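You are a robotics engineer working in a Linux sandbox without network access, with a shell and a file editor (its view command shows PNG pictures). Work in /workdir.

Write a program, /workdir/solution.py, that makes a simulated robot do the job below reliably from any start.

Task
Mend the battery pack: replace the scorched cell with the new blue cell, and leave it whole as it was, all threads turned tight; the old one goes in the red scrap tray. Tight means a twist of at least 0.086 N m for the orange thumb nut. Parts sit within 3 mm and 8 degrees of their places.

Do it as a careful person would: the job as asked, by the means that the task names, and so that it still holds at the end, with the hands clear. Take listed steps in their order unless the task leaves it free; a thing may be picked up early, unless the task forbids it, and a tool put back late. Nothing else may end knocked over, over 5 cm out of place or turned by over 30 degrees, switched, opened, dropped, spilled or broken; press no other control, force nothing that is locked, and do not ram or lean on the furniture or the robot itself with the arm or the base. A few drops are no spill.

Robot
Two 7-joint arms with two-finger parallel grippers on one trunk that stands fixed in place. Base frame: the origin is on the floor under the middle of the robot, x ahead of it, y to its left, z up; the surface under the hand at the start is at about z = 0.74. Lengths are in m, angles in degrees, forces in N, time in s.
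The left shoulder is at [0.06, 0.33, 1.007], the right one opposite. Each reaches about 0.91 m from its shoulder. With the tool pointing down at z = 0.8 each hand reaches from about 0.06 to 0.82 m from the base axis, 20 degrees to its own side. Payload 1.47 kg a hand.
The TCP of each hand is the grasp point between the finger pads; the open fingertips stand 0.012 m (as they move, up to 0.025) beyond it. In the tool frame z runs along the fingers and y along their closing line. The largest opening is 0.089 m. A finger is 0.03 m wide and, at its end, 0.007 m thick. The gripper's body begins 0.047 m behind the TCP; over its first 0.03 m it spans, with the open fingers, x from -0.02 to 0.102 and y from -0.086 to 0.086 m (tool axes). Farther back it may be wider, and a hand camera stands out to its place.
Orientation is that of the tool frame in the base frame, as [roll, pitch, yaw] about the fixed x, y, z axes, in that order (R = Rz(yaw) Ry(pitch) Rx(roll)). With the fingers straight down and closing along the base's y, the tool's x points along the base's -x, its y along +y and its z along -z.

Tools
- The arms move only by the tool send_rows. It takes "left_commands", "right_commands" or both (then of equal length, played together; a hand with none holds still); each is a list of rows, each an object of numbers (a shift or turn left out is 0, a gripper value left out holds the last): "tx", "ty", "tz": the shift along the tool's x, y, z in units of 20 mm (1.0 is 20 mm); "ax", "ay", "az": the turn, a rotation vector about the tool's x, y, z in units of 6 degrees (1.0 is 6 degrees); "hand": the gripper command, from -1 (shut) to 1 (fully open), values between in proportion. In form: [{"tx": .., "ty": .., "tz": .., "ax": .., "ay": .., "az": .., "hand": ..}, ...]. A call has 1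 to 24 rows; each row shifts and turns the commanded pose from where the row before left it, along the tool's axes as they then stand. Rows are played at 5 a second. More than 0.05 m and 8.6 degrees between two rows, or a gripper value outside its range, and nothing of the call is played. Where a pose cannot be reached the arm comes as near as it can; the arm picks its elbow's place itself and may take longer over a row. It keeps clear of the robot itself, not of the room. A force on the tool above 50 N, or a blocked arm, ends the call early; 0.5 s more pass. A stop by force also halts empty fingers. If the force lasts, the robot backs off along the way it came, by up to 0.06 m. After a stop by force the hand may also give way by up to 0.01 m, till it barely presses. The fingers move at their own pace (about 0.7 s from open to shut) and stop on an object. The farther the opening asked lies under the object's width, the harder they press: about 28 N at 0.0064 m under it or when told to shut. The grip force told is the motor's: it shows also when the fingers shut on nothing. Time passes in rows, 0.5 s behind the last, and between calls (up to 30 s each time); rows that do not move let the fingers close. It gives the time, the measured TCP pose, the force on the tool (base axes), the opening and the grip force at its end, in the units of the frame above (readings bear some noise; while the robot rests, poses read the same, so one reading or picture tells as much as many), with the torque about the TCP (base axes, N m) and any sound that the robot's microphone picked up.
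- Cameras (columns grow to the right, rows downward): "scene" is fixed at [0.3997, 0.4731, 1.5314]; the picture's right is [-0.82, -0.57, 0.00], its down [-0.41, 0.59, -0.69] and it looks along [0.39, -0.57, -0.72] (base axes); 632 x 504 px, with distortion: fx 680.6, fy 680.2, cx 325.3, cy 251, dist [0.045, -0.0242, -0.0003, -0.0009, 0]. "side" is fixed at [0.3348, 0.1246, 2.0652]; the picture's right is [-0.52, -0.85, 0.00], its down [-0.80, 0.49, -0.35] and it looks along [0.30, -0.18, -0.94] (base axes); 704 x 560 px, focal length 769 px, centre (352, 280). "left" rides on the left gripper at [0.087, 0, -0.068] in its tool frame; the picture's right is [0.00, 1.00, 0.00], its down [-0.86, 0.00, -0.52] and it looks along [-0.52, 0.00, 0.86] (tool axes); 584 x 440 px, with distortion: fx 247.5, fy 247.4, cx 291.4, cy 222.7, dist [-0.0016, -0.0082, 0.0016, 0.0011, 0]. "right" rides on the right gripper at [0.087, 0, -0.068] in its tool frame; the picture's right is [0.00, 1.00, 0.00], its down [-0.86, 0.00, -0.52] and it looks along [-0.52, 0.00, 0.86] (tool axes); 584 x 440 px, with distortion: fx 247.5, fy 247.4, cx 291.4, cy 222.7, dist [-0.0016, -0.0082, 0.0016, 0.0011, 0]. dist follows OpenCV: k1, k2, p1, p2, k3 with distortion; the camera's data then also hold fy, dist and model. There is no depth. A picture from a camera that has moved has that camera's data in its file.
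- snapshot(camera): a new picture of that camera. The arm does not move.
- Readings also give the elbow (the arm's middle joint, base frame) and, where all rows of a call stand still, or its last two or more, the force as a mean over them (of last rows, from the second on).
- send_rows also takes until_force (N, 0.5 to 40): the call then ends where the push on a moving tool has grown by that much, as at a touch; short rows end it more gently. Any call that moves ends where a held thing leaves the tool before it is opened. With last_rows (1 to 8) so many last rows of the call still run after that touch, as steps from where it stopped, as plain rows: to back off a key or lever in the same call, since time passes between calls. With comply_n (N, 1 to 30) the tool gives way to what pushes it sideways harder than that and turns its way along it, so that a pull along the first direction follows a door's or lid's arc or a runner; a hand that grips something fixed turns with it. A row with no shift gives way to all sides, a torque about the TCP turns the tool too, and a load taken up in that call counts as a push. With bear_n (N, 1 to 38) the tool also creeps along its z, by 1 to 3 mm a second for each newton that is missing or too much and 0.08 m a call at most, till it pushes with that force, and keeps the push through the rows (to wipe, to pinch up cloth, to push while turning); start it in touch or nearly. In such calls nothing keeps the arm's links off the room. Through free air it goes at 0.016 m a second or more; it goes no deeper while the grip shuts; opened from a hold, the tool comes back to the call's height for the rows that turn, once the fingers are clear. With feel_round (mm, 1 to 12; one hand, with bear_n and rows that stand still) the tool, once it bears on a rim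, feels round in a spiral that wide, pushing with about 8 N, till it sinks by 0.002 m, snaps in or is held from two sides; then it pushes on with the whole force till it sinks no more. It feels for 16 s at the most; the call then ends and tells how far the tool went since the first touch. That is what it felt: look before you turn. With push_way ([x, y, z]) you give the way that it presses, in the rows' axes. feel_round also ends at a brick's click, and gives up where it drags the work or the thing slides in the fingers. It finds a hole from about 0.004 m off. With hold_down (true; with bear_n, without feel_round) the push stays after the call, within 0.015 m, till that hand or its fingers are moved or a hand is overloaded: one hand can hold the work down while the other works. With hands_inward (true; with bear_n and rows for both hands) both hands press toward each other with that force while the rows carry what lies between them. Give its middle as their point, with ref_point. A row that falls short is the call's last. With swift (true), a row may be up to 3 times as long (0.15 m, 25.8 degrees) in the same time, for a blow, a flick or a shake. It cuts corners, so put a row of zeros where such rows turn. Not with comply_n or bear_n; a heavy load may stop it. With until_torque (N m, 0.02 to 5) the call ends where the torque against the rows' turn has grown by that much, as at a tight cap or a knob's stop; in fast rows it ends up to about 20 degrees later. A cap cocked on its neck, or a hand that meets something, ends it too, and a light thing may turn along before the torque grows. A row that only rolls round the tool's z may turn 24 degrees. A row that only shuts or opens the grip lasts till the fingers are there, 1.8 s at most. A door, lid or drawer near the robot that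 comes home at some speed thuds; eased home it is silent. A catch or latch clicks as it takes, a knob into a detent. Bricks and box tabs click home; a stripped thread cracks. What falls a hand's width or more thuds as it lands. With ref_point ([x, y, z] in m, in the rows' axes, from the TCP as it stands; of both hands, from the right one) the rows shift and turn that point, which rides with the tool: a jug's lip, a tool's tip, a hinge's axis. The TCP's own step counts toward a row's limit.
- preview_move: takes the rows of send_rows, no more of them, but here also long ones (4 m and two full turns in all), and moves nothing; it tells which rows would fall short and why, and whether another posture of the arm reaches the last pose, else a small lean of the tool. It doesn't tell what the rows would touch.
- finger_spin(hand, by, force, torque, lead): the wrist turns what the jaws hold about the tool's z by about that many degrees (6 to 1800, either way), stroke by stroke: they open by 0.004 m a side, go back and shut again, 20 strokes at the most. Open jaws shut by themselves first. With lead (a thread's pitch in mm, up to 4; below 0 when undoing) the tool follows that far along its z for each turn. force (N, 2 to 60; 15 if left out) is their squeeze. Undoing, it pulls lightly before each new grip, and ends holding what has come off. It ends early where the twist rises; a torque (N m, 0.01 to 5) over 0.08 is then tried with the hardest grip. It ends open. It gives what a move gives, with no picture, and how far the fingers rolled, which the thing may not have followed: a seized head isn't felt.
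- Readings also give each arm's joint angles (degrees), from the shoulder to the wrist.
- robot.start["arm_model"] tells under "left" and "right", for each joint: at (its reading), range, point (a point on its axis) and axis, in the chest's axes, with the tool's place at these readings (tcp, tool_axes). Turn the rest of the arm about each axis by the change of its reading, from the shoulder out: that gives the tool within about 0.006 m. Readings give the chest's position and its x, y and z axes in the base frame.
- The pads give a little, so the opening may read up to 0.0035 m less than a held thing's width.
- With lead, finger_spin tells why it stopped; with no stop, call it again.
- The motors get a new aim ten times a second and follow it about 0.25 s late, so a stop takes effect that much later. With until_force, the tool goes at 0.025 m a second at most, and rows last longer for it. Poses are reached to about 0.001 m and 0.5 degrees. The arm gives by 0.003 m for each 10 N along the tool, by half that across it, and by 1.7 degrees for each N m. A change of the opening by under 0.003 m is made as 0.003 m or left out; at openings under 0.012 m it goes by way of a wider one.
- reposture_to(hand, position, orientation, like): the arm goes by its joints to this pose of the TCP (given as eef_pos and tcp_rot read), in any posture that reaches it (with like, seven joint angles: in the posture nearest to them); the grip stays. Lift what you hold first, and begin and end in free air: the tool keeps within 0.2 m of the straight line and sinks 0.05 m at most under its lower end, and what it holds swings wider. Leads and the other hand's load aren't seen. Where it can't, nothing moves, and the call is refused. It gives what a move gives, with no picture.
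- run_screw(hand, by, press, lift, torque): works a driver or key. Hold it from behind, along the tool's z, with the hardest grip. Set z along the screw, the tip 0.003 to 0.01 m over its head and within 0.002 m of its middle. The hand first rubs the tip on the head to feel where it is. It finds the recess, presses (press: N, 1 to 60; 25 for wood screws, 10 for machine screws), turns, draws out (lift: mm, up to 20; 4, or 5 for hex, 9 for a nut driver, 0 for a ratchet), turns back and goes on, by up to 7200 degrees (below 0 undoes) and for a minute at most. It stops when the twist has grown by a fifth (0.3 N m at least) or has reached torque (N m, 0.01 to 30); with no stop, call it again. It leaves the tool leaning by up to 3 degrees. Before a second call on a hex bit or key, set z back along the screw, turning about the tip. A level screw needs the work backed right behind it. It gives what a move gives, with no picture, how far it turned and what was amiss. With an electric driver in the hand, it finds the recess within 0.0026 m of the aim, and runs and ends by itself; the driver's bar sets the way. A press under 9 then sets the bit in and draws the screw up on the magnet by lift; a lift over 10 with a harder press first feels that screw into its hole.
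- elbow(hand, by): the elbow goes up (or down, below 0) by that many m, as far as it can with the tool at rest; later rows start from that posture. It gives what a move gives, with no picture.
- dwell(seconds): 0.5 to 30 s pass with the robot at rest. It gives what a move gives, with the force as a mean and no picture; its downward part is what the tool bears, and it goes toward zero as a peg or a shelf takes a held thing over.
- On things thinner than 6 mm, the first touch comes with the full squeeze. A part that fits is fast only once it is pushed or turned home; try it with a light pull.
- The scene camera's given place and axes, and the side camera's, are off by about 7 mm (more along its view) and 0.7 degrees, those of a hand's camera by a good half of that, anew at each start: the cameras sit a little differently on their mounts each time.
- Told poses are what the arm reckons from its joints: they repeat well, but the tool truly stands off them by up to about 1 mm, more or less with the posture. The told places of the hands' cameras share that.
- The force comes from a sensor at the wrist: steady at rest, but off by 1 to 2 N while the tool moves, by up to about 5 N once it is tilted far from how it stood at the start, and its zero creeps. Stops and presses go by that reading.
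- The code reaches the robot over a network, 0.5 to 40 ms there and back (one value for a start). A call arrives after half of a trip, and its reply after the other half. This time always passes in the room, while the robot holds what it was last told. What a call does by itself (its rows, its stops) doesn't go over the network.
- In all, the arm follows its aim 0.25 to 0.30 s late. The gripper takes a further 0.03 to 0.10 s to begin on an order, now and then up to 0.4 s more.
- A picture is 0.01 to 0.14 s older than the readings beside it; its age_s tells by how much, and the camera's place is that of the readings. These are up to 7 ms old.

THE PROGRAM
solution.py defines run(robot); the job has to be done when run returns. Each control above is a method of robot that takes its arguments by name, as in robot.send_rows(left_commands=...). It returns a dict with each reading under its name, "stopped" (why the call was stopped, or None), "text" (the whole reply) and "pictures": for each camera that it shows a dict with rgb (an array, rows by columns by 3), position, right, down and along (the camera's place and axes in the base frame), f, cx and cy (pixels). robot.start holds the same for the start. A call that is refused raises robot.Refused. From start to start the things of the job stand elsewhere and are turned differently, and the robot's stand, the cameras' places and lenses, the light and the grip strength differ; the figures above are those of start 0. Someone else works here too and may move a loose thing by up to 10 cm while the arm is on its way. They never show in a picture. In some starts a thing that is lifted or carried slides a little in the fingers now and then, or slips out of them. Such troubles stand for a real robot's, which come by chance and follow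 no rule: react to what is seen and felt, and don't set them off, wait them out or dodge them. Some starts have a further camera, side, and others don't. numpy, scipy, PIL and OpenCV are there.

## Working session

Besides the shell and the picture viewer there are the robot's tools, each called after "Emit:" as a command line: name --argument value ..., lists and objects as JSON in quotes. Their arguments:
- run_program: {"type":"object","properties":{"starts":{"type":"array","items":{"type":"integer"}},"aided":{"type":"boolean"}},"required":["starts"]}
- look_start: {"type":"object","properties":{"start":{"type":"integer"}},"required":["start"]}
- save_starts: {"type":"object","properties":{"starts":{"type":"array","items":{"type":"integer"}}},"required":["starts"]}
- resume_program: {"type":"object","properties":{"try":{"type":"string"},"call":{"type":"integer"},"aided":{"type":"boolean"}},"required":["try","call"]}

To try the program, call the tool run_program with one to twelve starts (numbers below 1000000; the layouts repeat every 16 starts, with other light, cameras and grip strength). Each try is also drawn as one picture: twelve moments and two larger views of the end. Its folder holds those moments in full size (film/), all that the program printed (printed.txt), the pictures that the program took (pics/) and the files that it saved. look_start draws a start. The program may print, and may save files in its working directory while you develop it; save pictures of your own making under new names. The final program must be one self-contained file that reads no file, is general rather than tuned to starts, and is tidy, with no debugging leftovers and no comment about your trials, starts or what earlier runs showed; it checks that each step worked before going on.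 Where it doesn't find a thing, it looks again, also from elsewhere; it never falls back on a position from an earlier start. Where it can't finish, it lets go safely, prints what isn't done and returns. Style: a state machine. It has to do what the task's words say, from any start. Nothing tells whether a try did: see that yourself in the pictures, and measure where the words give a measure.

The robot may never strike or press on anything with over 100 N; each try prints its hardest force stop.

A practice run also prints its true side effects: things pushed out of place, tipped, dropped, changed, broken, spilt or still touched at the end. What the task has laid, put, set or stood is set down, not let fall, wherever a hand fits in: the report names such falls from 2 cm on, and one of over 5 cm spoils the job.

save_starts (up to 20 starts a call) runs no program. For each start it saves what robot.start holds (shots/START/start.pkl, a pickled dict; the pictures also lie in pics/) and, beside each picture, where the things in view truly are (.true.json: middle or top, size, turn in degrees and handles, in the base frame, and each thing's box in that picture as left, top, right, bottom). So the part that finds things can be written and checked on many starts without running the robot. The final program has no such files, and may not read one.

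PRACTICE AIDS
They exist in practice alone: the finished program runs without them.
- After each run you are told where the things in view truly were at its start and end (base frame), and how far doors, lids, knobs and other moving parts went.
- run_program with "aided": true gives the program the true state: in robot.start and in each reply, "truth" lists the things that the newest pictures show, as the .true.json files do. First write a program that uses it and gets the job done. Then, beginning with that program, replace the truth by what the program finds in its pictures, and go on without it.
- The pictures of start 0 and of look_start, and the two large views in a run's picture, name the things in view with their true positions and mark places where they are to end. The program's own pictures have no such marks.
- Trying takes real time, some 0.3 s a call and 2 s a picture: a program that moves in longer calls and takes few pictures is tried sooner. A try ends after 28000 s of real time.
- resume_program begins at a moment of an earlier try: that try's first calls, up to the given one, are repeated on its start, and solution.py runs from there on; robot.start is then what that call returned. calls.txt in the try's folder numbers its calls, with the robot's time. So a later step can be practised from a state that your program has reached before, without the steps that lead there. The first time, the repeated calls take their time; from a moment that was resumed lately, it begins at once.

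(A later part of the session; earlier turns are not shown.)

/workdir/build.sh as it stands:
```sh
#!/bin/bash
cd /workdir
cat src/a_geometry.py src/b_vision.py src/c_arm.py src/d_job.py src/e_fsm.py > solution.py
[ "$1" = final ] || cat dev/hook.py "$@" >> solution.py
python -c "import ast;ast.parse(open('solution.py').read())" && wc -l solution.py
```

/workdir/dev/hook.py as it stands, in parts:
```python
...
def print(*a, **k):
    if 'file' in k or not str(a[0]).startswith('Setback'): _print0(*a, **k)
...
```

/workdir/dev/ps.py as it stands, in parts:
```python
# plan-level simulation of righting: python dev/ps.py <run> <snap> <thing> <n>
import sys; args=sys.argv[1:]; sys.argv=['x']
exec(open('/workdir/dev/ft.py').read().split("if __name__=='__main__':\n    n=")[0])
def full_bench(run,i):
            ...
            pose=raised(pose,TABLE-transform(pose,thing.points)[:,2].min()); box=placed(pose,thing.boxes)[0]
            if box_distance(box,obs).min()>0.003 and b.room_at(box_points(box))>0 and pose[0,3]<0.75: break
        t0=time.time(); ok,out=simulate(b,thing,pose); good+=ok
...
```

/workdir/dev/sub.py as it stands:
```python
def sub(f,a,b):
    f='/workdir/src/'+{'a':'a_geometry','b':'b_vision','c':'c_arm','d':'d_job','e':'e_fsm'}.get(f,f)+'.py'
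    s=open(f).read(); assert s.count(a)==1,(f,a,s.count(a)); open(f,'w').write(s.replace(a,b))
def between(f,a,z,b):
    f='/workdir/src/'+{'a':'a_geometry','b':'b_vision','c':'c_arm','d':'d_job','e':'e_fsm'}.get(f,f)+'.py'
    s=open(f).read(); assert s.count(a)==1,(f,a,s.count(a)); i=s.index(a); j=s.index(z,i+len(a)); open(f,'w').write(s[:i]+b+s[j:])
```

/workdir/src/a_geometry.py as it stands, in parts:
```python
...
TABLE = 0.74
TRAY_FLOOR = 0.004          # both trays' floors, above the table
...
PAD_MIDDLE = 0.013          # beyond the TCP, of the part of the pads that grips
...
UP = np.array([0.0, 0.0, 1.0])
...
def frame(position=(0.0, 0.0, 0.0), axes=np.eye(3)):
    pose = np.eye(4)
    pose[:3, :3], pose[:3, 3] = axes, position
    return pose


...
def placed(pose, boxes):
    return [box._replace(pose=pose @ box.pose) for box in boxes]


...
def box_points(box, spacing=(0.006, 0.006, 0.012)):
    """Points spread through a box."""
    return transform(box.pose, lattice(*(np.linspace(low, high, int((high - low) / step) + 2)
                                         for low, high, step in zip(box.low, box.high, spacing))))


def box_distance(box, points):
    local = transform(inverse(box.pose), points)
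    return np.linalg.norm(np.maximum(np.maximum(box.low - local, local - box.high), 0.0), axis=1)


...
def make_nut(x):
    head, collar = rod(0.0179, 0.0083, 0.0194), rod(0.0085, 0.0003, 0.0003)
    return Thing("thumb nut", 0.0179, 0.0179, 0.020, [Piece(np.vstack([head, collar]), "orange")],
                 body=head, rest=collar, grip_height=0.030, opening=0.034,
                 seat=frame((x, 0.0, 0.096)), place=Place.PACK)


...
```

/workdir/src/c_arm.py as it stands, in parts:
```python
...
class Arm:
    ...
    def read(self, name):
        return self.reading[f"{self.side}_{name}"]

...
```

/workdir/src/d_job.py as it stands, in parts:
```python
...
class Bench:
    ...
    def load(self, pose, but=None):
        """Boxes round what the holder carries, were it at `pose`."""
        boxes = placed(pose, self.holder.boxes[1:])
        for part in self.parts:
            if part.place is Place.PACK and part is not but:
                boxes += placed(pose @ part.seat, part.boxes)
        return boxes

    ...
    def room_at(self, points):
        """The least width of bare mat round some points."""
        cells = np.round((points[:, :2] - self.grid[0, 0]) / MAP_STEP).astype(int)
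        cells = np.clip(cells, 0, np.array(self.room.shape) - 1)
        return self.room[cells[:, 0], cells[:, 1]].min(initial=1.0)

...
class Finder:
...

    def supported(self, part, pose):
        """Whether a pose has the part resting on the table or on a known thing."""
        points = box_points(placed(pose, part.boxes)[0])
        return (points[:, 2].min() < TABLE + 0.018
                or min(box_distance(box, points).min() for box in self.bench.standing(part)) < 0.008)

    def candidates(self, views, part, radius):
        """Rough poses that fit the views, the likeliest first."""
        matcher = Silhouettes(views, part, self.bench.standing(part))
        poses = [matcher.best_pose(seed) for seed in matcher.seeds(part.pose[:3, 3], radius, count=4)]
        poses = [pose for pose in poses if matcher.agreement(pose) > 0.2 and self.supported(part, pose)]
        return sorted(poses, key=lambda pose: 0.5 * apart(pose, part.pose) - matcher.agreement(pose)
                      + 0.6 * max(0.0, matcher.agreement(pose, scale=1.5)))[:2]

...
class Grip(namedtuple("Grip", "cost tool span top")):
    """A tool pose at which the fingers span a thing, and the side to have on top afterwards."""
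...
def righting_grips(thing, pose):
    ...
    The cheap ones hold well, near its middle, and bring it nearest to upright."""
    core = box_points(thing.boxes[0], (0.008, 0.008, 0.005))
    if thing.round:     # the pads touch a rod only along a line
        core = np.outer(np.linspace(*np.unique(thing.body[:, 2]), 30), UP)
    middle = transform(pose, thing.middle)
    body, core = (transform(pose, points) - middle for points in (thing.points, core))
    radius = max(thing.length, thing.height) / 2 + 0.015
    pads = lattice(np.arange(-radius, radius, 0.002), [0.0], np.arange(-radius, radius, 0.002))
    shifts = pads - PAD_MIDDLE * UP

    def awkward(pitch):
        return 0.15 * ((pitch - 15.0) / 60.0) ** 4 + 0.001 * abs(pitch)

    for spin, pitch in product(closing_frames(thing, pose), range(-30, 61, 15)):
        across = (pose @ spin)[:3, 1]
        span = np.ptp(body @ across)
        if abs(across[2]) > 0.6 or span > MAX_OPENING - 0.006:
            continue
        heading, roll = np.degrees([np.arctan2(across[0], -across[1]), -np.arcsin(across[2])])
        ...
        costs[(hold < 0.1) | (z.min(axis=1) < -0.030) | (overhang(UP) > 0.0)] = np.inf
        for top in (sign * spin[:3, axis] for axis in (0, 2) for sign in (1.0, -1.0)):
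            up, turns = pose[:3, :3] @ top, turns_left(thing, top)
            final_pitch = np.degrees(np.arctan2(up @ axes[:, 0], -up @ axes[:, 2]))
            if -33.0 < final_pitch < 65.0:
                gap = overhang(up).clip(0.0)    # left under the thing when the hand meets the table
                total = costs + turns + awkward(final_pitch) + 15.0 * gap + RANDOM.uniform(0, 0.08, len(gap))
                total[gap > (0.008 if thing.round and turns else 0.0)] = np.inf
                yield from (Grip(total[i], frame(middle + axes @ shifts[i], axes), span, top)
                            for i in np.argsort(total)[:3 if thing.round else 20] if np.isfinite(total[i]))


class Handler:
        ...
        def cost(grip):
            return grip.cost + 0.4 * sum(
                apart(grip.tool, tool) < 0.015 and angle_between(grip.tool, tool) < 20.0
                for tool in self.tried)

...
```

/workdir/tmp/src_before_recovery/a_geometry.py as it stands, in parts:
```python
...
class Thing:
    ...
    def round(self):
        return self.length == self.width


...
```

View /workdir/tmp/m.png

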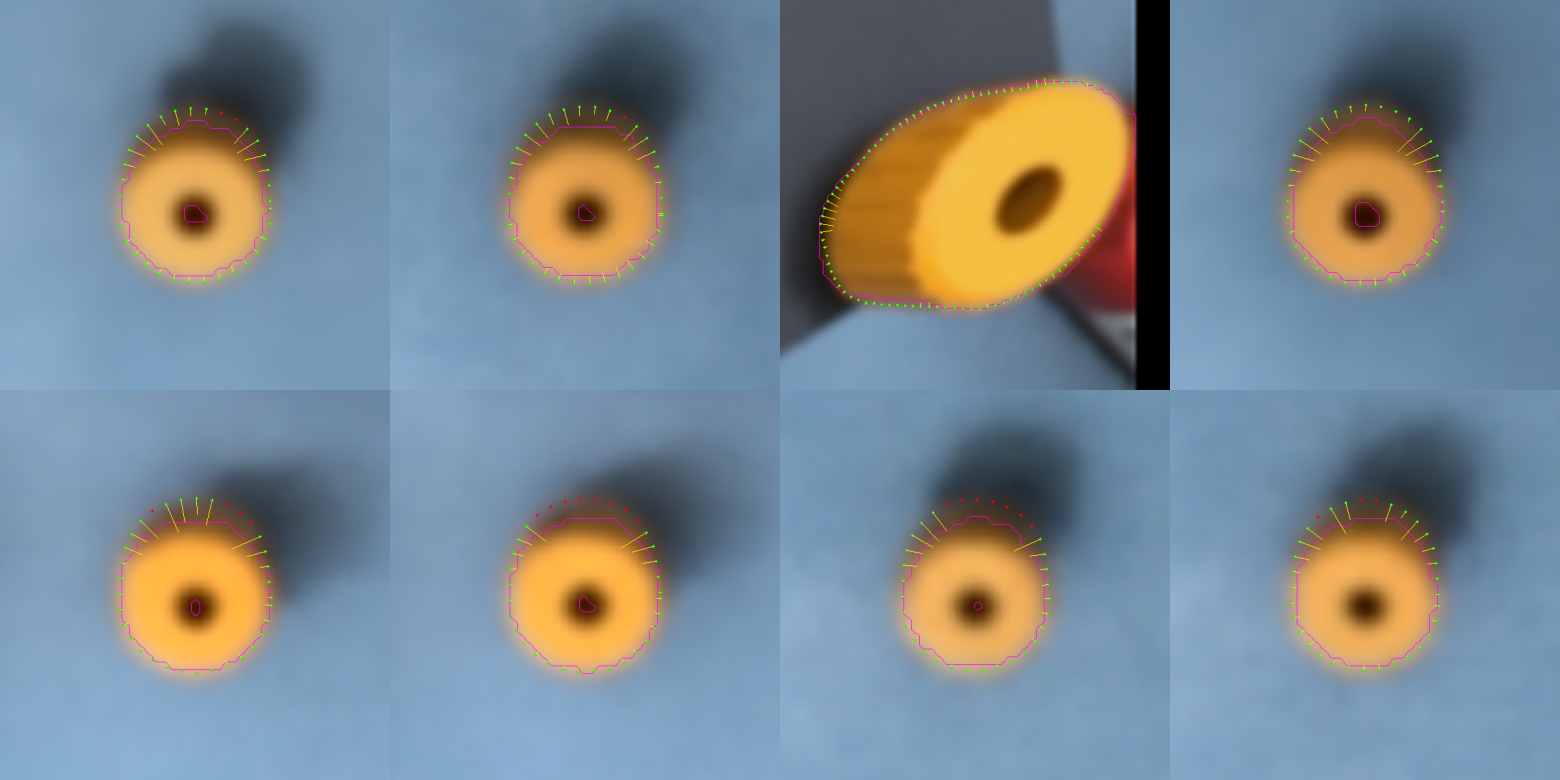

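```bash
cd /workdir; python - <<'E'
exec(open('/workdir/dev/sub.py').read())
sub('a','''body=head, rest=collar, grip_height=0.030, opening=0.034,
''','''body=head, rest=collar, grip_height=0.030, opening=0.034, clarity=(0.6, 0.4),
''')
sub('d','''    def supported(self, part, pose):
        """Whether a pose has the part resting on the table or on a known thing."""
        points = box_points(placed(pose, part.boxes)[0])
        return (points[:, 2].min() < TABLE + 0.018
                or min(''','''    def supported(self, part, pose, slack=0.005):
        """Whether a pose has the part resting on the table or on a known thing."""
        points = box_points(placed(pose, part.boxes)[0])
        return (points[:, 2].min() < TABLE + TRAY_FLOOR + slack
                or min(''')
sub('d','''and self.supported(part, pose)]''','''and self.supported(part, pose, 0.014)]''')
sub('d','''                yield from (Grip(total[i], frame(middle + axes @ shifts[i], axes), span, top)
                            for i in np.argsort(total)[:3 if thing.round else 20] if np.isfinite(total[i]))
''','''                ranked = np.argsort(total)[:np.isfinite(total).sum()]
                for i in ranked[ranks[ranks < len(ranked)]]:
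                    yield Grip(total[i], frame(middle + axes @ shifts[i], axes), span, top)
''')
sub('d','''    shifts = pads - PAD_MIDDLE * UP
''','''    shifts = pads - PAD_MIDDLE * UP
    ranks = np.cumsum(np.arange(24))    # of the pad positions to offer: the best, and ever fewer others
''')
s=open('dev/ps.py').read()
s=s.replace("if box_distance(box,obs).min()>0.003 and","if LO<box_distance(box,obs).min()<HI and").replace("if __name__=='__main__':","import os\nLO,HI=eval(os.environ.get('GAP','0.003,1'))\nif __name__=='__main__':").replace("b.room_at(box_points(box))>0 and","(b.room_at(box_points(box))>0 or HI<1) and")
open('dev/ps.py','w').write(s)
E
export GAP=0.0001,0.003; (python dev/ps.py 033_start31 80 cell 30 > tmp/s1.txt 2>&1 &) ; python dev/ps.py 033_start31 80 board 15 > tmp/s2.txt 2>&1;  python dev/ps.py 033_start31 24 nut 15 >> tmp/s2.txt 2>&1; sleep 25; cat tmp/s1.txt tmp/s2.txt | cut -c1-120
```

```text
  File "/workdir/dev/ps.py", line 3
    exec(open('/workdir/dev/ft.py').read().split("import os
                                                 ^
SyntaxError: unterminated string literal (detected at line 3)
  File "/workdir/dev/ps.py", line 3
    exec(open('/workdir/dev/ft.py').read().split("import os
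                                                 ^
SyntaxError: unterminated string literal (detected at line 3)
  File "/workdir/dev/ps.py", line 3
    exec(open('/workdir/dev/ft.py').read().split("import os
                                                 ^
SyntaxError: unterminated string literal (detected at line 3)
```

```bash
cd /workdir; python - <<'E'
s=open('dev/ps.py').read()
s=s.replace("split(\"import os\nLO,HI=eval(os.environ.get('GAP','0.003,1'))\nif __name__","split(\"if __name__")
open('dev/ps.py','w').write(s)
E
export GAP=0.0001,0.003; (python dev/ps.py 033_start31 80 cell 30 > tmp/s1.txt 2>&1 &) ; python dev/ps.py 033_start31 80 board 15 > tmp/s2.txt 2>&1;  python dev/ps.py 033_start31 24 nut 15 >> tmp/s2.txt 2>&1; sleep 25; cat tmp/s1.txt tmp/s2.txt | cut -c1-120
```

```text
ok  [ 0.69 -0.26] gap 2 tilt 180 r[s18 p-30 c1.70>p60 (0.37 -0.01)] r[s18 p-30 c0.51>p60 (0.46 -0.13)] 3s
ok  [ 0.52 -0.05] gap 2 tilt 90 l[s64 p45 c1.25>p45 (0.45 0.05)] r[s18 p60 c0.56>p-30 (0.38 0.00)] 1s
ok  [0.56 0.03] gap 3 tilt 90 r[s18 p-30 c0.52>p60 (0.40 -0.22)] 1s
ok  [ 0.62 -0.34] gap 2 tilt 90 r[s18 p0 c1.23>p-0 (0.36 0.00)] l[s18 p-30 c0.67>p60 (0.42 0.03)] 1s
ok  [ 0.39 -0.11] gap 2 tilt 90 r[s18 p0 c1.44>p0 (0.41 0.02)] l[s18 p60 c0.54>p-30 (0.42 0.03)] 1s
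ok  [ 0.48 -0.06] gap 3 tilt 180 r[s18 p60 c1.32>p-30 (0.40 -0.03)] r[s18 p-30 c0.52>p60 (0.40 -0.22)] 2s
ok  [ 0.49 -0.04] gap 1 tilt 90 r[s18 p60 c0.58>p-30 (0.38 0.00)] 0s
ok  [ 0.4  -0.21] gap 2 tilt 90 r[s64 p0 c1.01>p-0 (0.40 0.04)] l[s18 p-30 c0.52>p60 (0.42 0.03)] 1s
ok  [0.65 0.  ] gap 1 tilt 90 l[s18 p-15 c1.18>p-15 (0.39 0.02)] l[s18 p-30 c0.59>p60 (0.42 0.03)] 1s
ok  [ 0.51 -0.2 ] gap 2 tilt 90 r[s64 p0 c1.02>p-0 (0.40 0.04)] l[s18 p-30 c0.53>p60 (0.42 0.03)] 1s
ok  [ 0.53 -0.08] gap 3 tilt 90 r[s18 p-30 c0.57>p60 (0.38 0.00)] 0s
ok  [ 0.56 -0.17] gap 0 tilt 90 r[s18 p60 c0.57>p-30 (0.38 0.00)] 0s
ok  [ 0.51 -0.22] gap 3 tilt 90 r[s18 p0 c1.02>p0 (0.41 0.02)] l[s18 p-30 c0.52>p60 (0.42 0.03)] 1s
ok  [0.55 0.08] gap 1 tilt 90 l[s18 p-15 c1.18>p-15 (0.39 0.02)] l[s18 p-30 c0.59>p60 (0.42 0.03)] 1s
BAD [ 0.37 -0.23] gap 1 tilt 90 lies where no hand can get at it 1s
BAD [ 0.45 -0.35] gap 1 tilt 90 lies where no hand can get at it 1s
ok  [ 0.56 -0.22] gap 1 tilt 90 r[s18 p0 c1.36>p0 (0.40 0.02)] l[s18 p-30 c0.53>p60 (0.42 0.03)] 1s
ok  [ 0.44 -0.04] gap 2 tilt 90 r[s18 p-30 c0.52>p60 (0.38 0.00)] 0s
ok  [0.43 0.01] gap 0 tilt 90 r[s64 p0 c1.01>p-0 (0.40 0.04)] l[s18 p60 c0.54>p-30 (0.42 0.03)] 1s
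ok  [ 0.42 -0.27] gap 1 tilt 90 r[s18 p-15 c1.61>p-15 (0.36 0.00)] l[s18 p60 c0.63>p-30 (0.42 0.03)] 1s
ok  [ 0.58 -0.16] gap 3 tilt 90 r[s18 p0 c1.15>p-0 (0.43 0.02)] r[s18 p-30 c0.51>p60 (0.38 0.00)] 2s
ok  [ 0.41 -0.14] gap 2 tilt 180 r[s18 p60 c1.32>p-30 (0.40 -0.03)] r[s18 p-30 c0.51>p60 (0.38 0.00)] 3s
ok  [ 0.31 -0.14] gap 2 tilt 90 r[s64 p0 c1.01>p-0 (0.40 0.04)] l[s18 p-30 c0.53>p60 (0.42 0.03)] 1s
ok  [ 0.42 -0.13] gap 3 tilt 180 l[s18 p60 c1.32>p-30 (0.42 0.08)] r[s18 p-30 c0.52>p60 (0.38 0.00)] 1s
ok  [ 0.42 -0.27] gap 1 tilt 180 r[s18 p-30 c1.56>p60 (0.38 -0.04)] r[s18 p-30 c0.51>p60 (0.38 0.00)] 2s
ok  [ 0.67 -0.25] gap 0 tilt 90 r[s18 p0 c1.33>p0 (0.41 0.02)] l[s18 p-30 c0.53>p60 (0.42 0.03)] 1s
ok  [ 0.7  -0.19] gap 3 tilt 90 r[s64 p0 c1.01>p-0 (0.40 0.04)] l[s18 p-30 c0.52>p60 (0.42 0.03)] 1s
ok  [ 0.58 -0.17] gap 1 tilt 180 r[s18 p60 c1.33>p-30 (0.38 -0.03)] r[s18 p-30 c0.54>p60 (0.46 -0.13)] 2s
ok  [ 0.48 -0.05] gap 1 tilt 90 r[s18 p0 c1.27>p0 (0.41 0.02)] l[s18 p-30 c0.51>p60 (0.42 0.03)] 1s
ok  [ 0.48 -0.01] gap 1 tilt 90 r[s64 p45 c1.15>p45 (0.42 0.02)] l[s18 p60 c0.55>p-30 (0.42 0.03)] 1s
28 of 30
ok  [ 0.45 -0.12] gap 2 tilt 180 r[s26 p0 c2.24>p-0 (0.40 -0.08)] l[s26 p-30 c1.64>p60 (0.42 0.04)] r[s26 p60 c0.64>p-30
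ok  [ 0.44 -0.15] gap 1 tilt 90 r[s10 p0 c2.13>p0 (0.41 -0.08)] l[s10 p60 c1.38>p-30 (0.42 0.03)] r[s26 p60 c0.63>p-30 (
ok  [0.58 0.09] gap 1 tilt 90 l[s10 p-30 c1.38>p60 (0.42 0.03)] r[s26 p60 c0.63>p-30 (0.42 -0.02)] 1s
ok  [ 0.62 -0.21] gap 1 tilt 180 r[s26 p0 c2.28>p0 (0.40 -0.08)] l[s26 p-30 c1.63>p60 (0.42 0.04)] r[s26 p60 c0.64>p-30 
ok  [ 0.66 -0.04] gap 2 tilt 180 l[s26 p-30 c1.63>p60 (0.42 0.04)] r[s26 p60 c0.64>p-30 (0.42 -0.02)] 1s
ok  [ 0.48 -0.05] gap 1 tilt 90 r[s10 p-30 c1.52>p60 (0.41 -0.08)] l[s26 p-30 c0.74>p60 (0.42 0.03)] 1s
ok  [ 0.39 -0.23] gap 2 tilt 90 r[s10 p60 c1.37>p-30 (0.45 -0.09)] r[s26 p-30 c0.66>p60 (0.42 0.03)] 1s
ok  [ 0.56 -0.35] gap 0 tilt 180 r[s26 p0 c2.26>p0 (0.40 -0.08)] l[s26 p-30 c1.63>p60 (0.42 0.04)] r[s26 p60 c0.63>p-30 
ok  [ 0.44 -0.17] gap 1 tilt 180 r[s26 p0 c2.32>p-0 (0.40 -0.08)] l[s26 p-30 c1.64>p60 (0.42 0.04)] r[s26 p60 c0.65>p-30
ok  [ 0.51 -0.2 ] gap 0 tilt 180 r[s26 p0 c2.29>p-0 (0.40 -0.08)] l[s26 p-30 c1.63>p60 (0.42 0.04)] r[s26 p60 c0.62>p-30
ok  [ 0.5  -0.25] gap 1 tilt 180 r[s26 p0 c2.24>p0 (0.40 -0.08)] l[s26 p-30 c1.63>p60 (0.42 0.04)] r[s26 p60 c0.64>p-30 
BAD [ 0.5  -0.07] gap 2 tilt 180 lies where no hand can get at it 1s
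ok  [0.46 0.05] gap 0 tilt 90 r[s10 p-30 c1.37>p60 (0.42 -0.08)] l[s26 p60 c0.64>p-30 (0.42 0.03)] 1s
ok  [ 0.49 -0.09] gap 2 tilt 180 r[s26 p-30 c1.63>p60 (0.42 -0.08)] l[s26 p-30 c0.66>p60 (0.42 0.03)] 1s
ok  [0.57 0.05] gap 1 tilt 180 l[s26 p-30 c1.76>p60 (0.42 0.04)] r[s26 p60 c0.63>p-30 (0.42 -0.02)] 1s
14 of 15
ok  [0.66 0.06] gap 0 tilt 90 l[s18 p0 c1.31>p0 (0.42 0.02)] l[s18 p60 c0.56>p-30 (0.42 0.03)] 1s
ok  [ 0.52 -0.03] gap 2 tilt 90 l[s19 p60 c1.38>p60 (0.43 0.10)] r[s18 p60 c0.53>p-30 (0.42 -0.16)] 1s
ok  [ 0.54 -0.1 ] gap 2 tilt 90 l[s18 p60 c0.52>p-30 (0.42 0.03)] 0s
BAD [ 0.51 -0.03] gap 2 tilt 90 lies where no hand can get at it 1s
ok  [ 0.56 -0.17] gap 1 tilt 90 l[s19 p60 c1.39>p60 (0.43 0.10)] r[s18 p60 c0.51>p-30 (0.42 -0.16)] 1s
ok  [0.6  0.03] gap 2 tilt 180 l[s18 p30 c2.44>p30 (0.42 0.03)] l[s18 p60 c1.64>p-30 (0.42 0.02)] l[s18 p60 c0.58>p-30 (
BAD [ 0.58 -0.17] gap 1 tilt 180 lies where no hand can get at it 2s
ok  [ 0.54 -0.13] gap 2 tilt 180 l[s18 p60 c1.65>p-30 (0.42 0.02)] l[s18 p60 c0.53>p-30 (0.42 0.03)] 0s
ok  [0.5  0.01] gap 1 tilt 180 r[s18 p60 c1.65>p-30 (0.42 -0.15)] r[s18 p60 c0.56>p-30 (0.42 -0.16)] 0s
ok  [ 0.63 -0.15] gap 2 tilt 90 r[s19 p-15 c1.52>p-15 (0.45 -0.13)] l[s18 p60 c0.57>p-30 (0.42 0.03)] 1s
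ok  [0.54 0.02] gap 2 tilt 90 l[s19 p-15 c1.49>p-15 (0.43 0.03)] l[s18 p60 c0.53>p-30 (0.42 0.03)] 1s
ok  [ 0.5 -0. ] gap 0 tilt 90 r[s19 p-15 c1.13>p-15 (0.41 -0.16)] r[s18 p60 c0.53>p-30 (0.42 -0.16)] 0s
ok  [ 0.68 -0.2 ] gap 3 tilt 90 r[s19 p0 c1.01>p-0 (0.42 -0.17)] r[s18 p60 c0.53>p-30 (0.42 -0.16)] 0s
BAD [ 0.67 -0.29] gap 0 tilt 180 lies where no hand can get at it 1s
BAD [ 0.53 -0.11] gap 1 tilt 90 lies where no hand can get at it 1s
11 of 15
```

```bash
cd /workdir; ./build.sh; cat > dev/sum.sh <<'E'
#!/bin/bash
# one line per run, then its setbacks
for r in /workdir/runs/$1*; do echo "$(basename $r): $(grep -c '^#' $r/log.txt) calls; leant $(grep -c leant $r/log.txt); $(grep -E 'SETBACK|FOUND|RGRIP' $r/log.txt | head -${2:-12} | sed -E "s/ +/ /g; s/['()]//g; s/ x\[.*//; s/ cost.* pitch/ p/; s/ in thing.*//; s/!!!! SETBACK/!!/; s/ mid \[[^]]*\]//" | tr '\n' ';')"; done
E
chmod +x dev/sum.sh
```

```text
2031 solution.py
```

Emit:
run_program --starts '[32,33,34,35,36,37,38,39,40,41,42,43]' --aided true

```text
start 32: the program ran to its end; ended at 1076 s after 745 calls; force stops 0; side effects: none; picture: runs/034_start32/film.png
truly, at the start (base frame, m): cell holder middle [0.644, -0.048, 0.795], turned -123.0 degrees; blue cell middle [0.71, 0.163, 0.776], turned 50.0 degrees; pack cover middle [0.644, -0.048, 0.796], turned -123.0 degrees; orange thumb nut middle [0.681, 0.008, 0.846], turned -123.0 degrees; orange thumb nut middle [0.607, -0.104, 0.846], turned -123.0 degrees; red scrap tray top [0.804, -0.228, 0.744], turned -97.0 degrees
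truly, at the end (base frame, m): cell holder middle [0.642, -0.048, 0.795], turned -125.0 degrees; blue cell middle [0.629, -0.066, 0.788], turned 55.0 degrees; pack cover middle [0.642, -0.048, 0.796], turned -125.0 degrees; orange thumb nut middle [0.68, 0.008, 0.846], turned 163.0 degrees; orange thumb nut middle [0.603, -0.103, 0.846], turned 73.0 degrees; scorched cell middle [0.787, -0.226, 0.776], turned -173.0 degrees; red scrap tray top [0.804, -0.228, 0.744], turned -97.0 degrees
The pack is mended and the scorched cell is in the scrap tray.
calls [745, 110]

start 33: the program ran to its end; ended at 1111 s after 768 calls; force stops 0; side effects: none; picture: runs/034_start33/film.png
truly, at the start (base frame, m): cell holder middle [0.535, -0.096, 0.795], turned -56.0 degrees; blue cell middle [0.641, 0.099, 0.776], turned -23.0 degrees; pack cover middle [0.535, -0.096, 0.796], turned -56.0 degrees; orange thumb nut middle [0.497, -0.041, 0.846], turned -56.0 degrees; orange thumb nut middle [0.572, -0.151, 0.846], turned -56.0 degrees; red scrap tray top [0.662, -0.282, 0.744], turned -122.0 degrees; red scrap tray middle [0.662, -0.282, 0.752], turned -122.0 degrees
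truly, at the end (base frame, m): cell holder middle [0.536, -0.099, 0.795], turned -57.0 degrees; blue cell middle [0.536, -0.099, 0.788], turned -57.0 degrees; blue cell middle [0.548, -0.119, 0.788], turned 20.0 degrees; blue cell middle [0.561, -0.138, 0.788], turned -57.0 degrees; contact board middle [0.536, -0.1, 0.826], turned -57.0 degrees; pack cover middle [0.536, -0.099, 0.796], turned -57.0 degrees; orange thumb nut middle [0.499, -0.043, 0.846], turned 138.0 degrees; orange thumb nut middle [0.572, -0.156, 0.846], turned 174.0 degrees; scorched cell middle [0.662, -0.281, 0.776], turned -30.0 degrees; red scrap tray top [0.662, -0.282, 0.744], turned -122.0 degrees; yellow patch lead middle [0.37, 0.608, 0.742]; yellow plug middle [0.476, 0.584, 0.746], turned -90.0 degrees
The pack is mended and the scorched cell is in the scrap tray.
calls [768, 130]

start 34: the program ran to its end; ended at 962 s after 637 calls; force stops 0; side effects: none; picture: runs/034_start34/film.png
truly, at the start (base frame, m): cell holder middle [0.604, 0.016, 0.795], turned -107.0 degrees; blue cell middle [0.721, 0.227, 0.776], turned -110.0 degrees; pack cover middle [0.604, 0.016, 0.796], turned -107.0 degrees; orange thumb nut middle [0.623, 0.08, 0.846], turned -107.0 degrees; orange thumb nut middle [0.584, -0.048, 0.846], turned -107.0 degrees; red scrap tray top [0.719, -0.171, 0.744], turned -54.0 degrees; red scrap tray middle [0.719, -0.171, 0.752], turned -54.0 degrees
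truly, at the end (base frame, m): cell holder middle [0.604, 0.016, 0.795], turned -108.0 degrees; blue cell middle [0.597, -0.005, 0.788], turned -175.0 degrees; pack cover middle [0.604, 0.017, 0.796], turned -108.0 degrees; orange thumb nut middle [0.625, 0.08, 0.846], turned -180.0 degrees; orange thumb nut middle [0.584, -0.047, 0.846], turned 100.0 degrees; scorched cell middle [0.72, -0.17, 0.776], turned -121.0 degrees; red scrap tray top [0.719, -0.171, 0.744], turned -54.0 degrees
The pack is mended and the scorched cell is in the scrap tray.
calls [637, 90]

start 35: the program ran to its end; ended at 1431 s after 1014 calls; force stops 0; side effects: none; picture: runs/034_start35/film.png
truly, at the start (base frame, m): cell holder middle [0.617, -0.107, 0.795], turned -85.0 degrees; blue cell middle [0.567, 0.094, 0.776], turned -36.0 degrees; pack cover middle [0.617, -0.107, 0.796], turned -85.0 degrees; orange thumb nut middle [0.611, -0.04, 0.846], turned -85.0 degrees; orange thumb nut middle [0.623, -0.173, 0.846], turned -85.0 degrees; red scrap tray top [0.629, -0.283, 0.744], turned -101.0 degrees; pack parts tray middle [0.602, 0.152, 0.748], turned -94.0 degrees; red scrap tray middle [0.629, -0.283, 0.752], turned -101.0 degrees
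truly, at the end (base frame, m): cell holder middle [0.615, -0.108, 0.795], turned -87.0 degrees; blue cell middle [0.617, -0.131, 0.788], turned -16.0 degrees; pack cover middle [0.616, -0.107, 0.796], turned -87.0 degrees; orange thumb nut middle [0.612, -0.041, 0.846], turned 143.0 degrees; orange thumb nut middle [0.619, -0.175, 0.846], turned 130.0 degrees; scorched cell middle [0.628, -0.281, 0.776], turned -31.0 degrees; red scrap tray top [0.629, -0.283, 0.744], turned -101.0 degrees; red scrap tray middle [0.629, -0.283, 0.752], turned -101.0 degrees
Not done: checking the mended pack.
calls [1014, 293]

start 36: the program ran to its end; ended at 961 s after 648 calls; force stops 0; side effects: none; picture: runs/034_start36/film.png
truly, at the start (base frame, m): cell holder middle [0.631, 0.134, 0.795], turned -102.0 degrees; blue cell middle [0.484, 0.253, 0.772], turned -30.0 degrees; pack cover middle [0.631, 0.134, 0.796], turned -102.0 degrees; orange thumb nut middle [0.646, 0.2, 0.846], turned -102.0 degrees; orange thumb nut middle [0.617, 0.069, 0.846], turned -102.0 degrees; red scrap tray top [0.615, -0.041, 0.744], turned -86.0 degrees; pack parts tray middle [0.598, 0.363, 0.748], turned -102.0 degrees; red scrap tray middle [0.615, -0.041, 0.752], turned -86.0 degrees; orange workshop t-shirt middle [0.609, -0.388, 0.776], its own corners (two of the hem, then the upper outer ends) [[0.614, -0.308, 0.742], [0.632, -0.384, 0.741], [0.511, -0.405, 0.741], [0.682, -0.328, 0.743]], the middle of its top edge [0.557, -0.479, 0.742], 17% lying open
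truly, at the end (base frame, m): cell holder middle [0.63, 0.135, 0.795], turned -103.0 degrees; blue cell middle [0.625, 0.112, 0.788], turned 163.0 degrees; pack cover middle [0.63, 0.135, 0.796], turned -103.0 degrees; orange thumb nut middle [0.646, 0.2, 0.846], turned -100.0 degrees; orange thumb nut middle [0.615, 0.069, 0.846], turned -166.0 degrees; scorched cell middle [0.616, -0.041, 0.776], turned -151.0 degrees; red scrap tray top [0.615, -0.041, 0.744], turned -86.0 degrees; orange workshop t-shirt middle [0.609, -0.388, 0.776], its own corners (two of the hem, then the upper outer ends) [[0.614, -0.308, 0.742], [0.632, -0.384, 0.741], [0.511, -0.405, 0.741], [0.682, -0.328, 0.743]], the middle of its top edge [0.557, -0.479, 0.742], 17% lying open; pack parts tray middle [0.598, 0.363, 0.748], turned -102.0 degrees
The pack is mended and the scorched cell is in the scrap tray.
calls [648, 91]

start 37: the program ran to its end; ended at 967 s after 650 calls; force stops 0; side effects: none; picture: runs/034_start37/film.png
truly, at the start (base frame, m): cell holder middle [0.655, 0.03, 0.795], turned -76.0 degrees; blue cell middle [0.659, 0.298, 0.776], turned 66.0 degrees; pack cover middle [0.655, 0.03, 0.796], turned -76.0 degrees; orange thumb nut middle [0.638, 0.095, 0.846], turned -76.0 degrees; orange thumb nut middle [0.671, -0.035, 0.846], turned -76.0 degrees; red scrap tray top [0.699, -0.167, 0.744], turned -95.0 degrees; red scrap tray middle [0.699, -0.167, 0.752], turned -95.0 degrees
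truly, at the end (base frame, m): cell holder middle [0.658, 0.029, 0.795], turned -77.0 degrees; blue cell middle [0.662, 0.006, 0.788], turned 110.0 degrees; pack cover middle [0.658, 0.029, 0.796], turned -77.0 degrees; orange thumb nut middle [0.642, 0.094, 0.846], turned -110.0 degrees; orange thumb nut middle [0.673, -0.036, 0.846], turned 164.0 degrees; scorched cell middle [0.699, -0.167, 0.776], turned -30.0 degrees; red scrap tray top [0.699, -0.167, 0.744], turned -95.0 degrees
The pack is mended and the scorched cell is in the scrap tray.
calls [650, 90]

start 38: the program ran to its end; ended at 1033 s after 684 calls; force stops 0; side effects: none; picture: runs/034_start38/film.png
truly, at the start (base frame, m): cell holder middle [0.571, -0.032, 0.795], turned -128.0 degrees; blue cell middle [0.675, 0.17, 0.776], turned 161.0 degrees; pack cover middle [0.571, -0.032, 0.796], turned -128.0 degrees; orange thumb nut middle [0.612, 0.021, 0.846], turned -128.0 degrees; orange thumb nut middle [0.529, -0.084, 0.846], turned -128.0 degrees; red scrap tray top [0.677, -0.228, 0.744], turned -111.0 degrees; pack parts tray middle [0.648, 0.209, 0.748], turned -97.0 degrees; red scrap tray middle [0.677, -0.228, 0.752], turned -111.0 degrees
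truly, at the end (base frame, m): cell holder middle [0.573, -0.032, 0.795], turned -132.0 degrees; blue cell middle [0.557, -0.049, 0.788], turned 150.0 degrees; pack cover middle [0.574, -0.032, 0.796], turned -132.0 degrees; orange thumb nut middle [0.618, 0.018, 0.846], turned 142.0 degrees; orange thumb nut middle [0.528, -0.082, 0.846], turned 116.0 degrees; scorched cell middle [0.677, -0.227, 0.776], turned -30.0 degrees; red scrap tray top [0.677, -0.228, 0.744], turned -111.0 degrees
The pack is mended and the scorched cell is in the scrap tray.
calls [684, 96]

start 39: the program ran to its end; ended at 975 s after 661 calls; force stops 0; side effects: none; picture: runs/034_start39/film.png
truly, at the start (base frame, m): cell holder middle [0.516, -0.059, 0.795], turned -91.0 degrees; blue cell middle [0.568, 0.15, 0.776], turned 28.0 degrees; pack cover middle [0.516, -0.059, 0.796], turned -91.0 degrees; orange thumb nut middle [0.517, 0.008, 0.846], turned -91.0 degrees; orange thumb nut middle [0.515, -0.126, 0.846], turned -91.0 degrees; red scrap tray top [0.62, -0.245, 0.744], turned -113.0 degrees; pack parts tray middle [0.609, 0.222, 0.748], turned -90.0 degrees
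truly, at the end (base frame, m): cell holder middle [0.515, -0.063, 0.795], turned -91.0 degrees; blue cell middle [0.515, -0.086, 0.788], turned -88.0 degrees; pack cover middle [0.516, -0.063, 0.796], turned -91.0 degrees; orange thumb nut middle [0.517, 0.004, 0.846], turned -159.0 degrees; orange thumb nut middle [0.514, -0.13, 0.846], turned 138.0 degrees; scorched cell middle [0.619, -0.244, 0.776], turned -30.0 degrees; red scrap tray top [0.62, -0.245, 0.744], turned -113.0 degrees; pack parts tray middle [0.609, 0.222, 0.748], turned -90.0 degrees; red scrap tray middle [0.62, -0.245, 0.752], turned -113.0 degrees; orange workshop t-shirt middle [0.609, -0.539, 0.776], its own corners (two of the hem, then the upper outer ends) [[0.613, -0.458, 0.742], [0.632, -0.534, 0.741], [0.511, -0.555, 0.741], [0.682, -0.478, 0.743]], the middle of its top edge [0.557, -0.629, 0.742], 17% lying open
The pack is mended and the scorched cell is in the scrap tray.
calls [661, 90]

start 40: the program ran to its end; ended at 984 s after 672 calls; force stops 0; side effects: none; picture: runs/034_start40/film.png
truly, at the start (base frame, m): cell holder middle [0.577, 0.087, 0.795], turned -99.0 degrees; blue cell middle [0.574, 0.304, 0.776], turned -140.0 degrees; pack cover middle [0.577, 0.087, 0.796], turned -99.0 degrees; orange thumb nut middle [0.587, 0.154, 0.846], turned -99.0 degrees; orange thumb nut middle [0.567, 0.021, 0.846], turned -99.0 degrees; red scrap tray top [0.603, -0.098, 0.744], turned 139.0 degrees; red scrap tray middle [0.603, -0.098, 0.752], turned 139.0 degrees; pack parts tray middle [0.606, 0.319, 0.748], turned -93.0 degrees
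truly, at the end (base frame, m): cell holder middle [0.575, 0.089, 0.795], turned -98.0 degrees; blue cell middle [0.572, 0.066, 0.788], turned -118.0 degrees; pack cover middle [0.574, 0.088, 0.796], turned -98.0 degrees; orange thumb nut middle [0.583, 0.155, 0.846], turned -166.0 degrees; orange thumb nut middle [0.566, 0.022, 0.846], turned -172.0 degrees; scorched cell middle [0.601, -0.096, 0.776], turned -21.0 degrees; red scrap tray top [0.603, -0.098, 0.744], turned 139.0 degrees; orange workshop t-shirt middle [0.609, -0.438, 0.776], its own corners (two of the hem, then the upper outer ends) [[0.614, -0.358, 0.742], [0.632, -0.434, 0.741], [0.511, -0.455, 0.741], [0.682, -0.378, 0.743]], the middle of its top edge [0.557, -0.529, 0.742], 17% lying open; pack parts tray middle [0.606, 0.319, 0.748], turned -93.0 degrees
The pack is mended and the scorched cell is in the scrap tray.
calls [672, 101]

start 41: the program ran to its end; ended at 925 s after 627 calls; force stops 0; side effects: none; picture: runs/034_start41/film.png
truly, at the start (base frame, m): cell holder middle [0.581, -0.067, 0.795], turned -100.0 degrees; blue cell middle [0.622, 0.064, 0.776], turned -71.0 degrees; pack cover middle [0.581, -0.067, 0.796], turned -100.0 degrees; orange thumb nut middle [0.592, -0.001, 0.846], turned -100.0 degrees; orange thumb nut middle [0.569, -0.133, 0.846], turned -100.0 degrees; red scrap tray top [0.694, -0.251, 0.744], turned -85.0 degrees; red scrap tray middle [0.694, -0.251, 0.752], turned -85.0 degrees
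truly, at the end (base frame, m): cell holder middle [0.58, -0.069, 0.795], turned -103.0 degrees; blue cell middle [0.575, -0.09, 0.788], turned 9.0 degrees; pack cover middle [0.58, -0.068, 0.796], turned -102.0 degrees; orange thumb nut middle [0.595, -0.003, 0.846], turned 132.0 degrees; orange thumb nut middle [0.565, -0.134, 0.846], turned 112.0 degrees; scorched cell middle [0.694, -0.251, 0.776], turned -29.0 degrees; red scrap tray top [0.694, -0.251, 0.744], turned -85.0 degrees; yellow plug middle [0.476, 0.584, 0.746], turned -90.0 degrees
The pack is mended and the scorched cell is in the scrap tray.
calls [627, 90]

start 42: the program ran to its end; ended at 935 s after 639 calls; force stops 0; side effects: none; picture: runs/034_start42/film.png
truly, at the start (base frame, m): cell holder middle [0.514, -0.122, 0.795], turned -94.0 degrees; blue cell middle [0.627, 0.068, 0.776], turned 31.0 degrees; pack cover middle [0.514, -0.122, 0.796], turned -94.0 degrees; orange thumb nut middle [0.518, -0.055, 0.846], turned -94.0 degrees; orange thumb nut middle [0.51, -0.189, 0.846], turned -94.0 degrees; red scrap tray top [0.644, -0.296, 0.744], turned -71.0 degrees; red scrap tray middle [0.644, -0.296, 0.752], turned -71.0 degrees; pack parts tray middle [0.604, 0.167, 0.748], turned -90.0 degrees
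truly, at the end (base frame, m): cell holder middle [0.506, -0.122, 0.795], turned -100.0 degrees; blue cell middle [0.506, -0.122, 0.788], turned -100.0 degrees; blue cell middle [0.502, -0.145, 0.788], turned 45.0 degrees; blue cell middle [0.498, -0.167, 0.788], turned -100.0 degrees; pack cover middle [0.506, -0.123, 0.796], turned -100.0 degrees; orange thumb nut middle [0.518, -0.056, 0.846], turned 143.0 degrees; orange thumb nut middle [0.494, -0.188, 0.846], turned 127.0 degrees; scorched cell middle [0.644, -0.295, 0.776], turned -39.0 degrees; red scrap tray top [0.644, -0.296, 0.744], turned -71.0 degrees; yellow plug middle [0.426, 0.584, 0.746], turned -90.0 degrees; yellow patch lead middle [0.32, 0.608, 0.742]; red scrap tray middle [0.644, -0.296, 0.752], turned -71.0 degrees; yellow plug middle [0.426, 0.632, 0.746], turned -90.0 degrees; pack parts tray middle [0.604, 0.167, 0.748], turned -90.0 degrees
The pack is mended and the scorched cell is in the scrap tray.
calls [639, 92]

start 43: the program ran to its end; ended at 974 s after 655 calls; force stops 0; side effects: none; picture: runs/034_start43/film.png
truly, at the start (base frame, m): cell holder middle [0.642, 0.032, 0.795], turned -82.0 degrees; blue cell middle [0.678, 0.343, 0.776], turned -102.0 degrees; pack cover middle [0.642, 0.032, 0.796], turned -82.0 degrees; orange thumb nut middle [0.632, 0.098, 0.846], turned -82.0 degrees; orange thumb nut middle [0.652, -0.034, 0.846], turned -82.0 degrees; red scrap tray top [0.736, -0.142, 0.744], turned -97.0 degrees
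truly, at the end (base frame, m): cell holder middle [0.642, 0.03, 0.795], turned -83.0 degrees; blue cell middle [0.645, 0.007, 0.788], turned -82.0 degrees; pack cover middle [0.643, 0.03, 0.796], turned -83.0 degrees; orange thumb nut middle [0.634, 0.097, 0.846], turned -138.0 degrees; orange thumb nut middle [0.65, -0.036, 0.846], turned 122.0 degrees; scorched cell middle [0.714, -0.169, 0.776], turned -30.0 degrees; red scrap tray top [0.736, -0.142, 0.744], turned -97.0 degrees
The pack is mended and the scorched cell is in the scrap tray.
calls [655, 90]
```

```bash
cd /workdir; dev/sum.sh 034
```

```text
034_start32: 745 calls; leant 0; !! the contact board cant be gripped in the usual way where it stands; RGRIP contact board right p 0 heading 90;
034_start33: 768 calls; leant 0; !! the thumb nut isnt standing where it was; FOUND thumb nut ASKEW, err [ 0.54 -0.74 -0.02] tilt 90 true tilt 90,; RGRIP thumb nut right p 0 heading -80; FOUND thumb nut ASKEW, err [ 0.37 -0.39 -0.03] tilt 90 true tilt 90,; RGRIP thumb nut right p 60 heading 89;!! the thumb nut doesnt show in its place; FOUND thumb nut PACK, err [ 0.64 0.54 -0.24] tilt 2 true tilt 0,;
034_start34: 637 calls; leant 0; 
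034_start35: 1014 calls; leant 0; !! the thumb nut doesnt show in its place; FOUND thumb nut PACK, err [-0.32 0.14 -0.41] tilt 2 true tilt 0,;!! the thumb nut doesnt show in its place; FOUND thumb nut PACK, err [-0.42 0.07 -0.31] tilt 1 true tilt 0,;!! the thumb nut doesnt show in its place; FOUND thumb nut PACK, err [-0.36 0.14 -0.42] tilt 0 true tilt 0,;!! the thumb nut doesnt show in its place; FOUND thumb nut PACK, err [-0.38 0.27 -0.32] tilt 1 true tilt 0,;!! the thumb nut doesnt show in its place; FOUND thumb nut PACK, err [-0.42 0.24 -0.18] tilt 1 true tilt 0,;!! the thumb nut doesnt show in its place; FOUND thumb nut PACK, err [-0.4 0.12 -0.55] tilt 2 true tilt 0,;
034_start36: 648 calls; leant 0; !! the left hand didnt get where it was sent;
034_start37: 650 calls; leant 0; 
034_start38: 684 calls; leant 0; 
034_start39: 661 calls; leant 0; 
034_start40: 672 calls; leant 0; !! the new cell slipped out of the fingers; FOUND new cell TABLE, err [-0.2 -0.63 0.53] tilt 0 true tilt 0,;
034_start41: 627 calls; leant 0; 
034_start42: 639 calls; leant 0; 
034_start43: 655 calls; leant 0; 
```

```bash
cd /workdir; grep -B22 -m1 "doesn't show" runs/034_start35/log.txt | grep -vE "^#[0-9]+ t" | cut -c1-170; echo; grep -B14 -m1 "doesn't show" runs/034_start33/log.txt | grep -vE "^#[0-9]+ t" | cut -c1-170; echo;  grep -h "seated thumb" runs/034*/log.txt | grep -c None; grep -h -B4 "seated thumb" runs/034*/log.txt | awk '/ f sup/{if($3>m)m=$3} /seated/{printf "%s ", m; m=0}'
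```

```text
#617 SNAP 87 check/search/spot_in/look_from/look
   fit cell holder 1 sup 1.00 vis 0.45 [ 615.4 -108.3  740. ] yaw -86.8 TRUE-ERR [ 0.44 -0.35  0.49] yaw 0.2 tilt 0
#618 SNAP 88 check/view_pack/look
#620 SNAP 89 check/view_pack/look
   fit cell holder 1 sup 1.00 vis 0.55 [ 615.  -107.4  740. ] yaw -86.7 TRUE-ERR [-0.04  0.56  0.5 ] yaw 0.3 tilt 0
      f sup 0.89 vis 0.85 [-1.64  0.92  1.48] [ 0.2  -0.12  0.12] 
      f sup 0.89 vis 0.85 [-1.64  0.9   6.48] [ 0.21 -0.12  0.12] 
      f sup 0.89 vis 0.85 [-1.61  0.84 16.4 ] [ 0.2  -0.12  0.12] 
      f sup 0.20 vis 1.00 [ 0.09 -1.13  2.39] [-1.86 -0.81 -0.25] 
   seated cover (array([ 1.87,  0.31, -1.47]), 'TRUE-ERR [ 0.8   0.03 -1.47] yaw 0.1 tilt 0')
      f sup 0.95 vis 1.00 [-1.18  0.17  1.3 ] [ 0.   -0.03 -0.01] 
      f sup 0.92 vis 1.00 [-1.11  0.09  6.13] [ 0.05 -0.05 -0.03] 
      f sup 0.89 vis 1.00 [-1.1   0.03 16.11] [-0.   -0.06 -0.01] 
      f sup 0.01 vis 1.00 [ 0.1  -2.43  2.35] [-0.04  0.   -0.  ] 
   seated thumb nut (array([ 1.17, -0.24, -1.3 ]), 'TRUE-ERR [ 0.32  0.21 -1.29] yaw 0.0 tilt 0')
      f sup 0.35 vis 1.00 [-2.13 -0.89  2.35] [-0.   -0.02 -0.01] 
      f sup 0.35 vis 1.00 [-1.79 -0.72  6.86] [ 0.   -0.04  0.  ] 
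      f sup 0.31 vis 1.00 [-0.11  0.39 12.43] [ 0.08 -0.07 -0.01] 
      f sup 0.17 vis 1.00 [ 2.45  0.93 10.54] [-0.   -0.05  0.  ] 
   seated thumb nut None
!!!! SETBACK the thumb nut doesn't show in its place

      f sup 0.94 vis 0.87 [-0.87  0.53  6.38] [ 0.4  -0.33  0.49] 
      f sup 0.94 vis 0.87 [-0.8   0.49 16.38] [ 0.41 -0.32  0.49] 
      f sup 0.16 vis 1.00 [ 0.77 -1.4  -4.61] [-1.   -0.35  0.12] 
   seated cover (array([ 1.05,  0.21, -1.37]), 'TRUE-ERR [ 1.3  -0.73 -1.36] yaw -0.6 tilt 0')
      f sup 0.87 vis 1.00 [-0.08  0.64  0.02] [-0.1  -0.16 -0.01] 
      f sup 0.87 vis 1.00 [-0.02  0.6   4.9 ] [-0.09 -0.18 -0.02] 
      f sup 0.87 vis 1.00 [ 0.14  0.47 14.58] [-0.1  -0.21 -0.02] 
      f sup 0.03 vis 1.00 [ 0.37 -1.26 -2.45] [-0.04 -0.03 -0.  ] 
   seated thumb nut (array([ 0.29,  0.58, -0.02]), 'TRUE-ERR [ 1.23 -0.45 -0.01] yaw 0.0 tilt 0')
      f sup 0.38 vis 1.00 [ 0.67  0.82 -0.93] [-0.02 -0.1  -0.01] 
      f sup 0.45 vis 1.00 [0.88 0.7  3.79] [-0.02 -0.12 -0.  ] 
      f sup 0.45 vis 1.00 [ 1.72  0.92 12.58] [ 0.01 -0.13 -0.01] 
      f sup 0.00 vis 1.00 [-0.81  0.02 -4.12] [ 0.    0.01 -0.  ] 
   seated thumb nut None
!!!! SETBACK the thumb nut doesn't show in its place

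19
1.00 0.86 1.00 0.76 0.94 0.72 1.00 0.75 0.94 0.72 1.00 0 0 0.74 1.00 0.82 0.87 0.45 1.00 0.79 0.50 0.95 0.65 1.00 0.62 0.72 0.89 1.00 0.71 1.00 0.69 0.95 0.35 1.00 0.92 0.40 1.00 0.92 0.40 0.97 0.95 0.33 0.97 0.89 0.38 0.94 0.86 0.35 0.94 0.89 0.27 0.97 0.92 0.35 1.00 0.89 0.41 1.00 0.95 0.47 0.94 0.92 0.38 1.00 0.89 0.31 1.00 0.89 0.33 1.00 0.86 0.38 0.97 0.92 0.35 0.94 0.92 0.41 1.00 1.00 0.71 1.00 0.85 0.74 0.92 1.00 0.69 1.00 0.72 0.79 0.98 1.00 0.82 1.00 0.70 0.94 0.61 1.00 0.74 1.00 0.75 0.89 0.65 1.00 0.89 0.95 0.73 0.74 0.95 0.99 0.85 1.00 0.69 0.92 0.75 0.97 0.71 1.00 0.73 0.89 0.79 0.96 0.77 0.99 0.64 0.74 1.00 
```

```bash
cd /workdir; grep -n -m1 "isn't standing" runs/034_start33/log.txt; python - <<'E'
import pickle
T=pickle.load(open('/workdir/runs/034_start33/truth.pkl','rb'))
last=None
for n,t,things in T:
    nuts=sorted((tuple(round(x,3) for x in c),tilt) for name,c,yaw,tilt in things if 'nut' in name and c[2]<0.8)
    if nuts!=last and nuts: print(n,round(t),nuts); last=nuts
E
```

```text
611:!!!! SETBACK the thumb nut isn't standing where it was
117 189 [((0.385, -0.193, 0.778), 0)]
122 195 [((0.386, -0.193, 0.75), 0)]
198 310 [((0.386, -0.193, 0.75), 0), ((0.399, -0.272, 0.781), 0)]
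203 316 [((0.386, -0.193, 0.75), 0), ((0.401, -0.272, 0.75), 0)]
376 564 [((0.386, -0.193, 0.75), 0)]
440 658 [((0.436, -0.27, 0.749), 90)]
483 732 [((0.384, -0.188, 0.779), 90)]
491 745 [((0.383, -0.188, 0.749), 90)]
526 807 [((0.399, -0.192, 0.779), 1)]
531 813 [((0.4, -0.191, 0.75), 0)]
```

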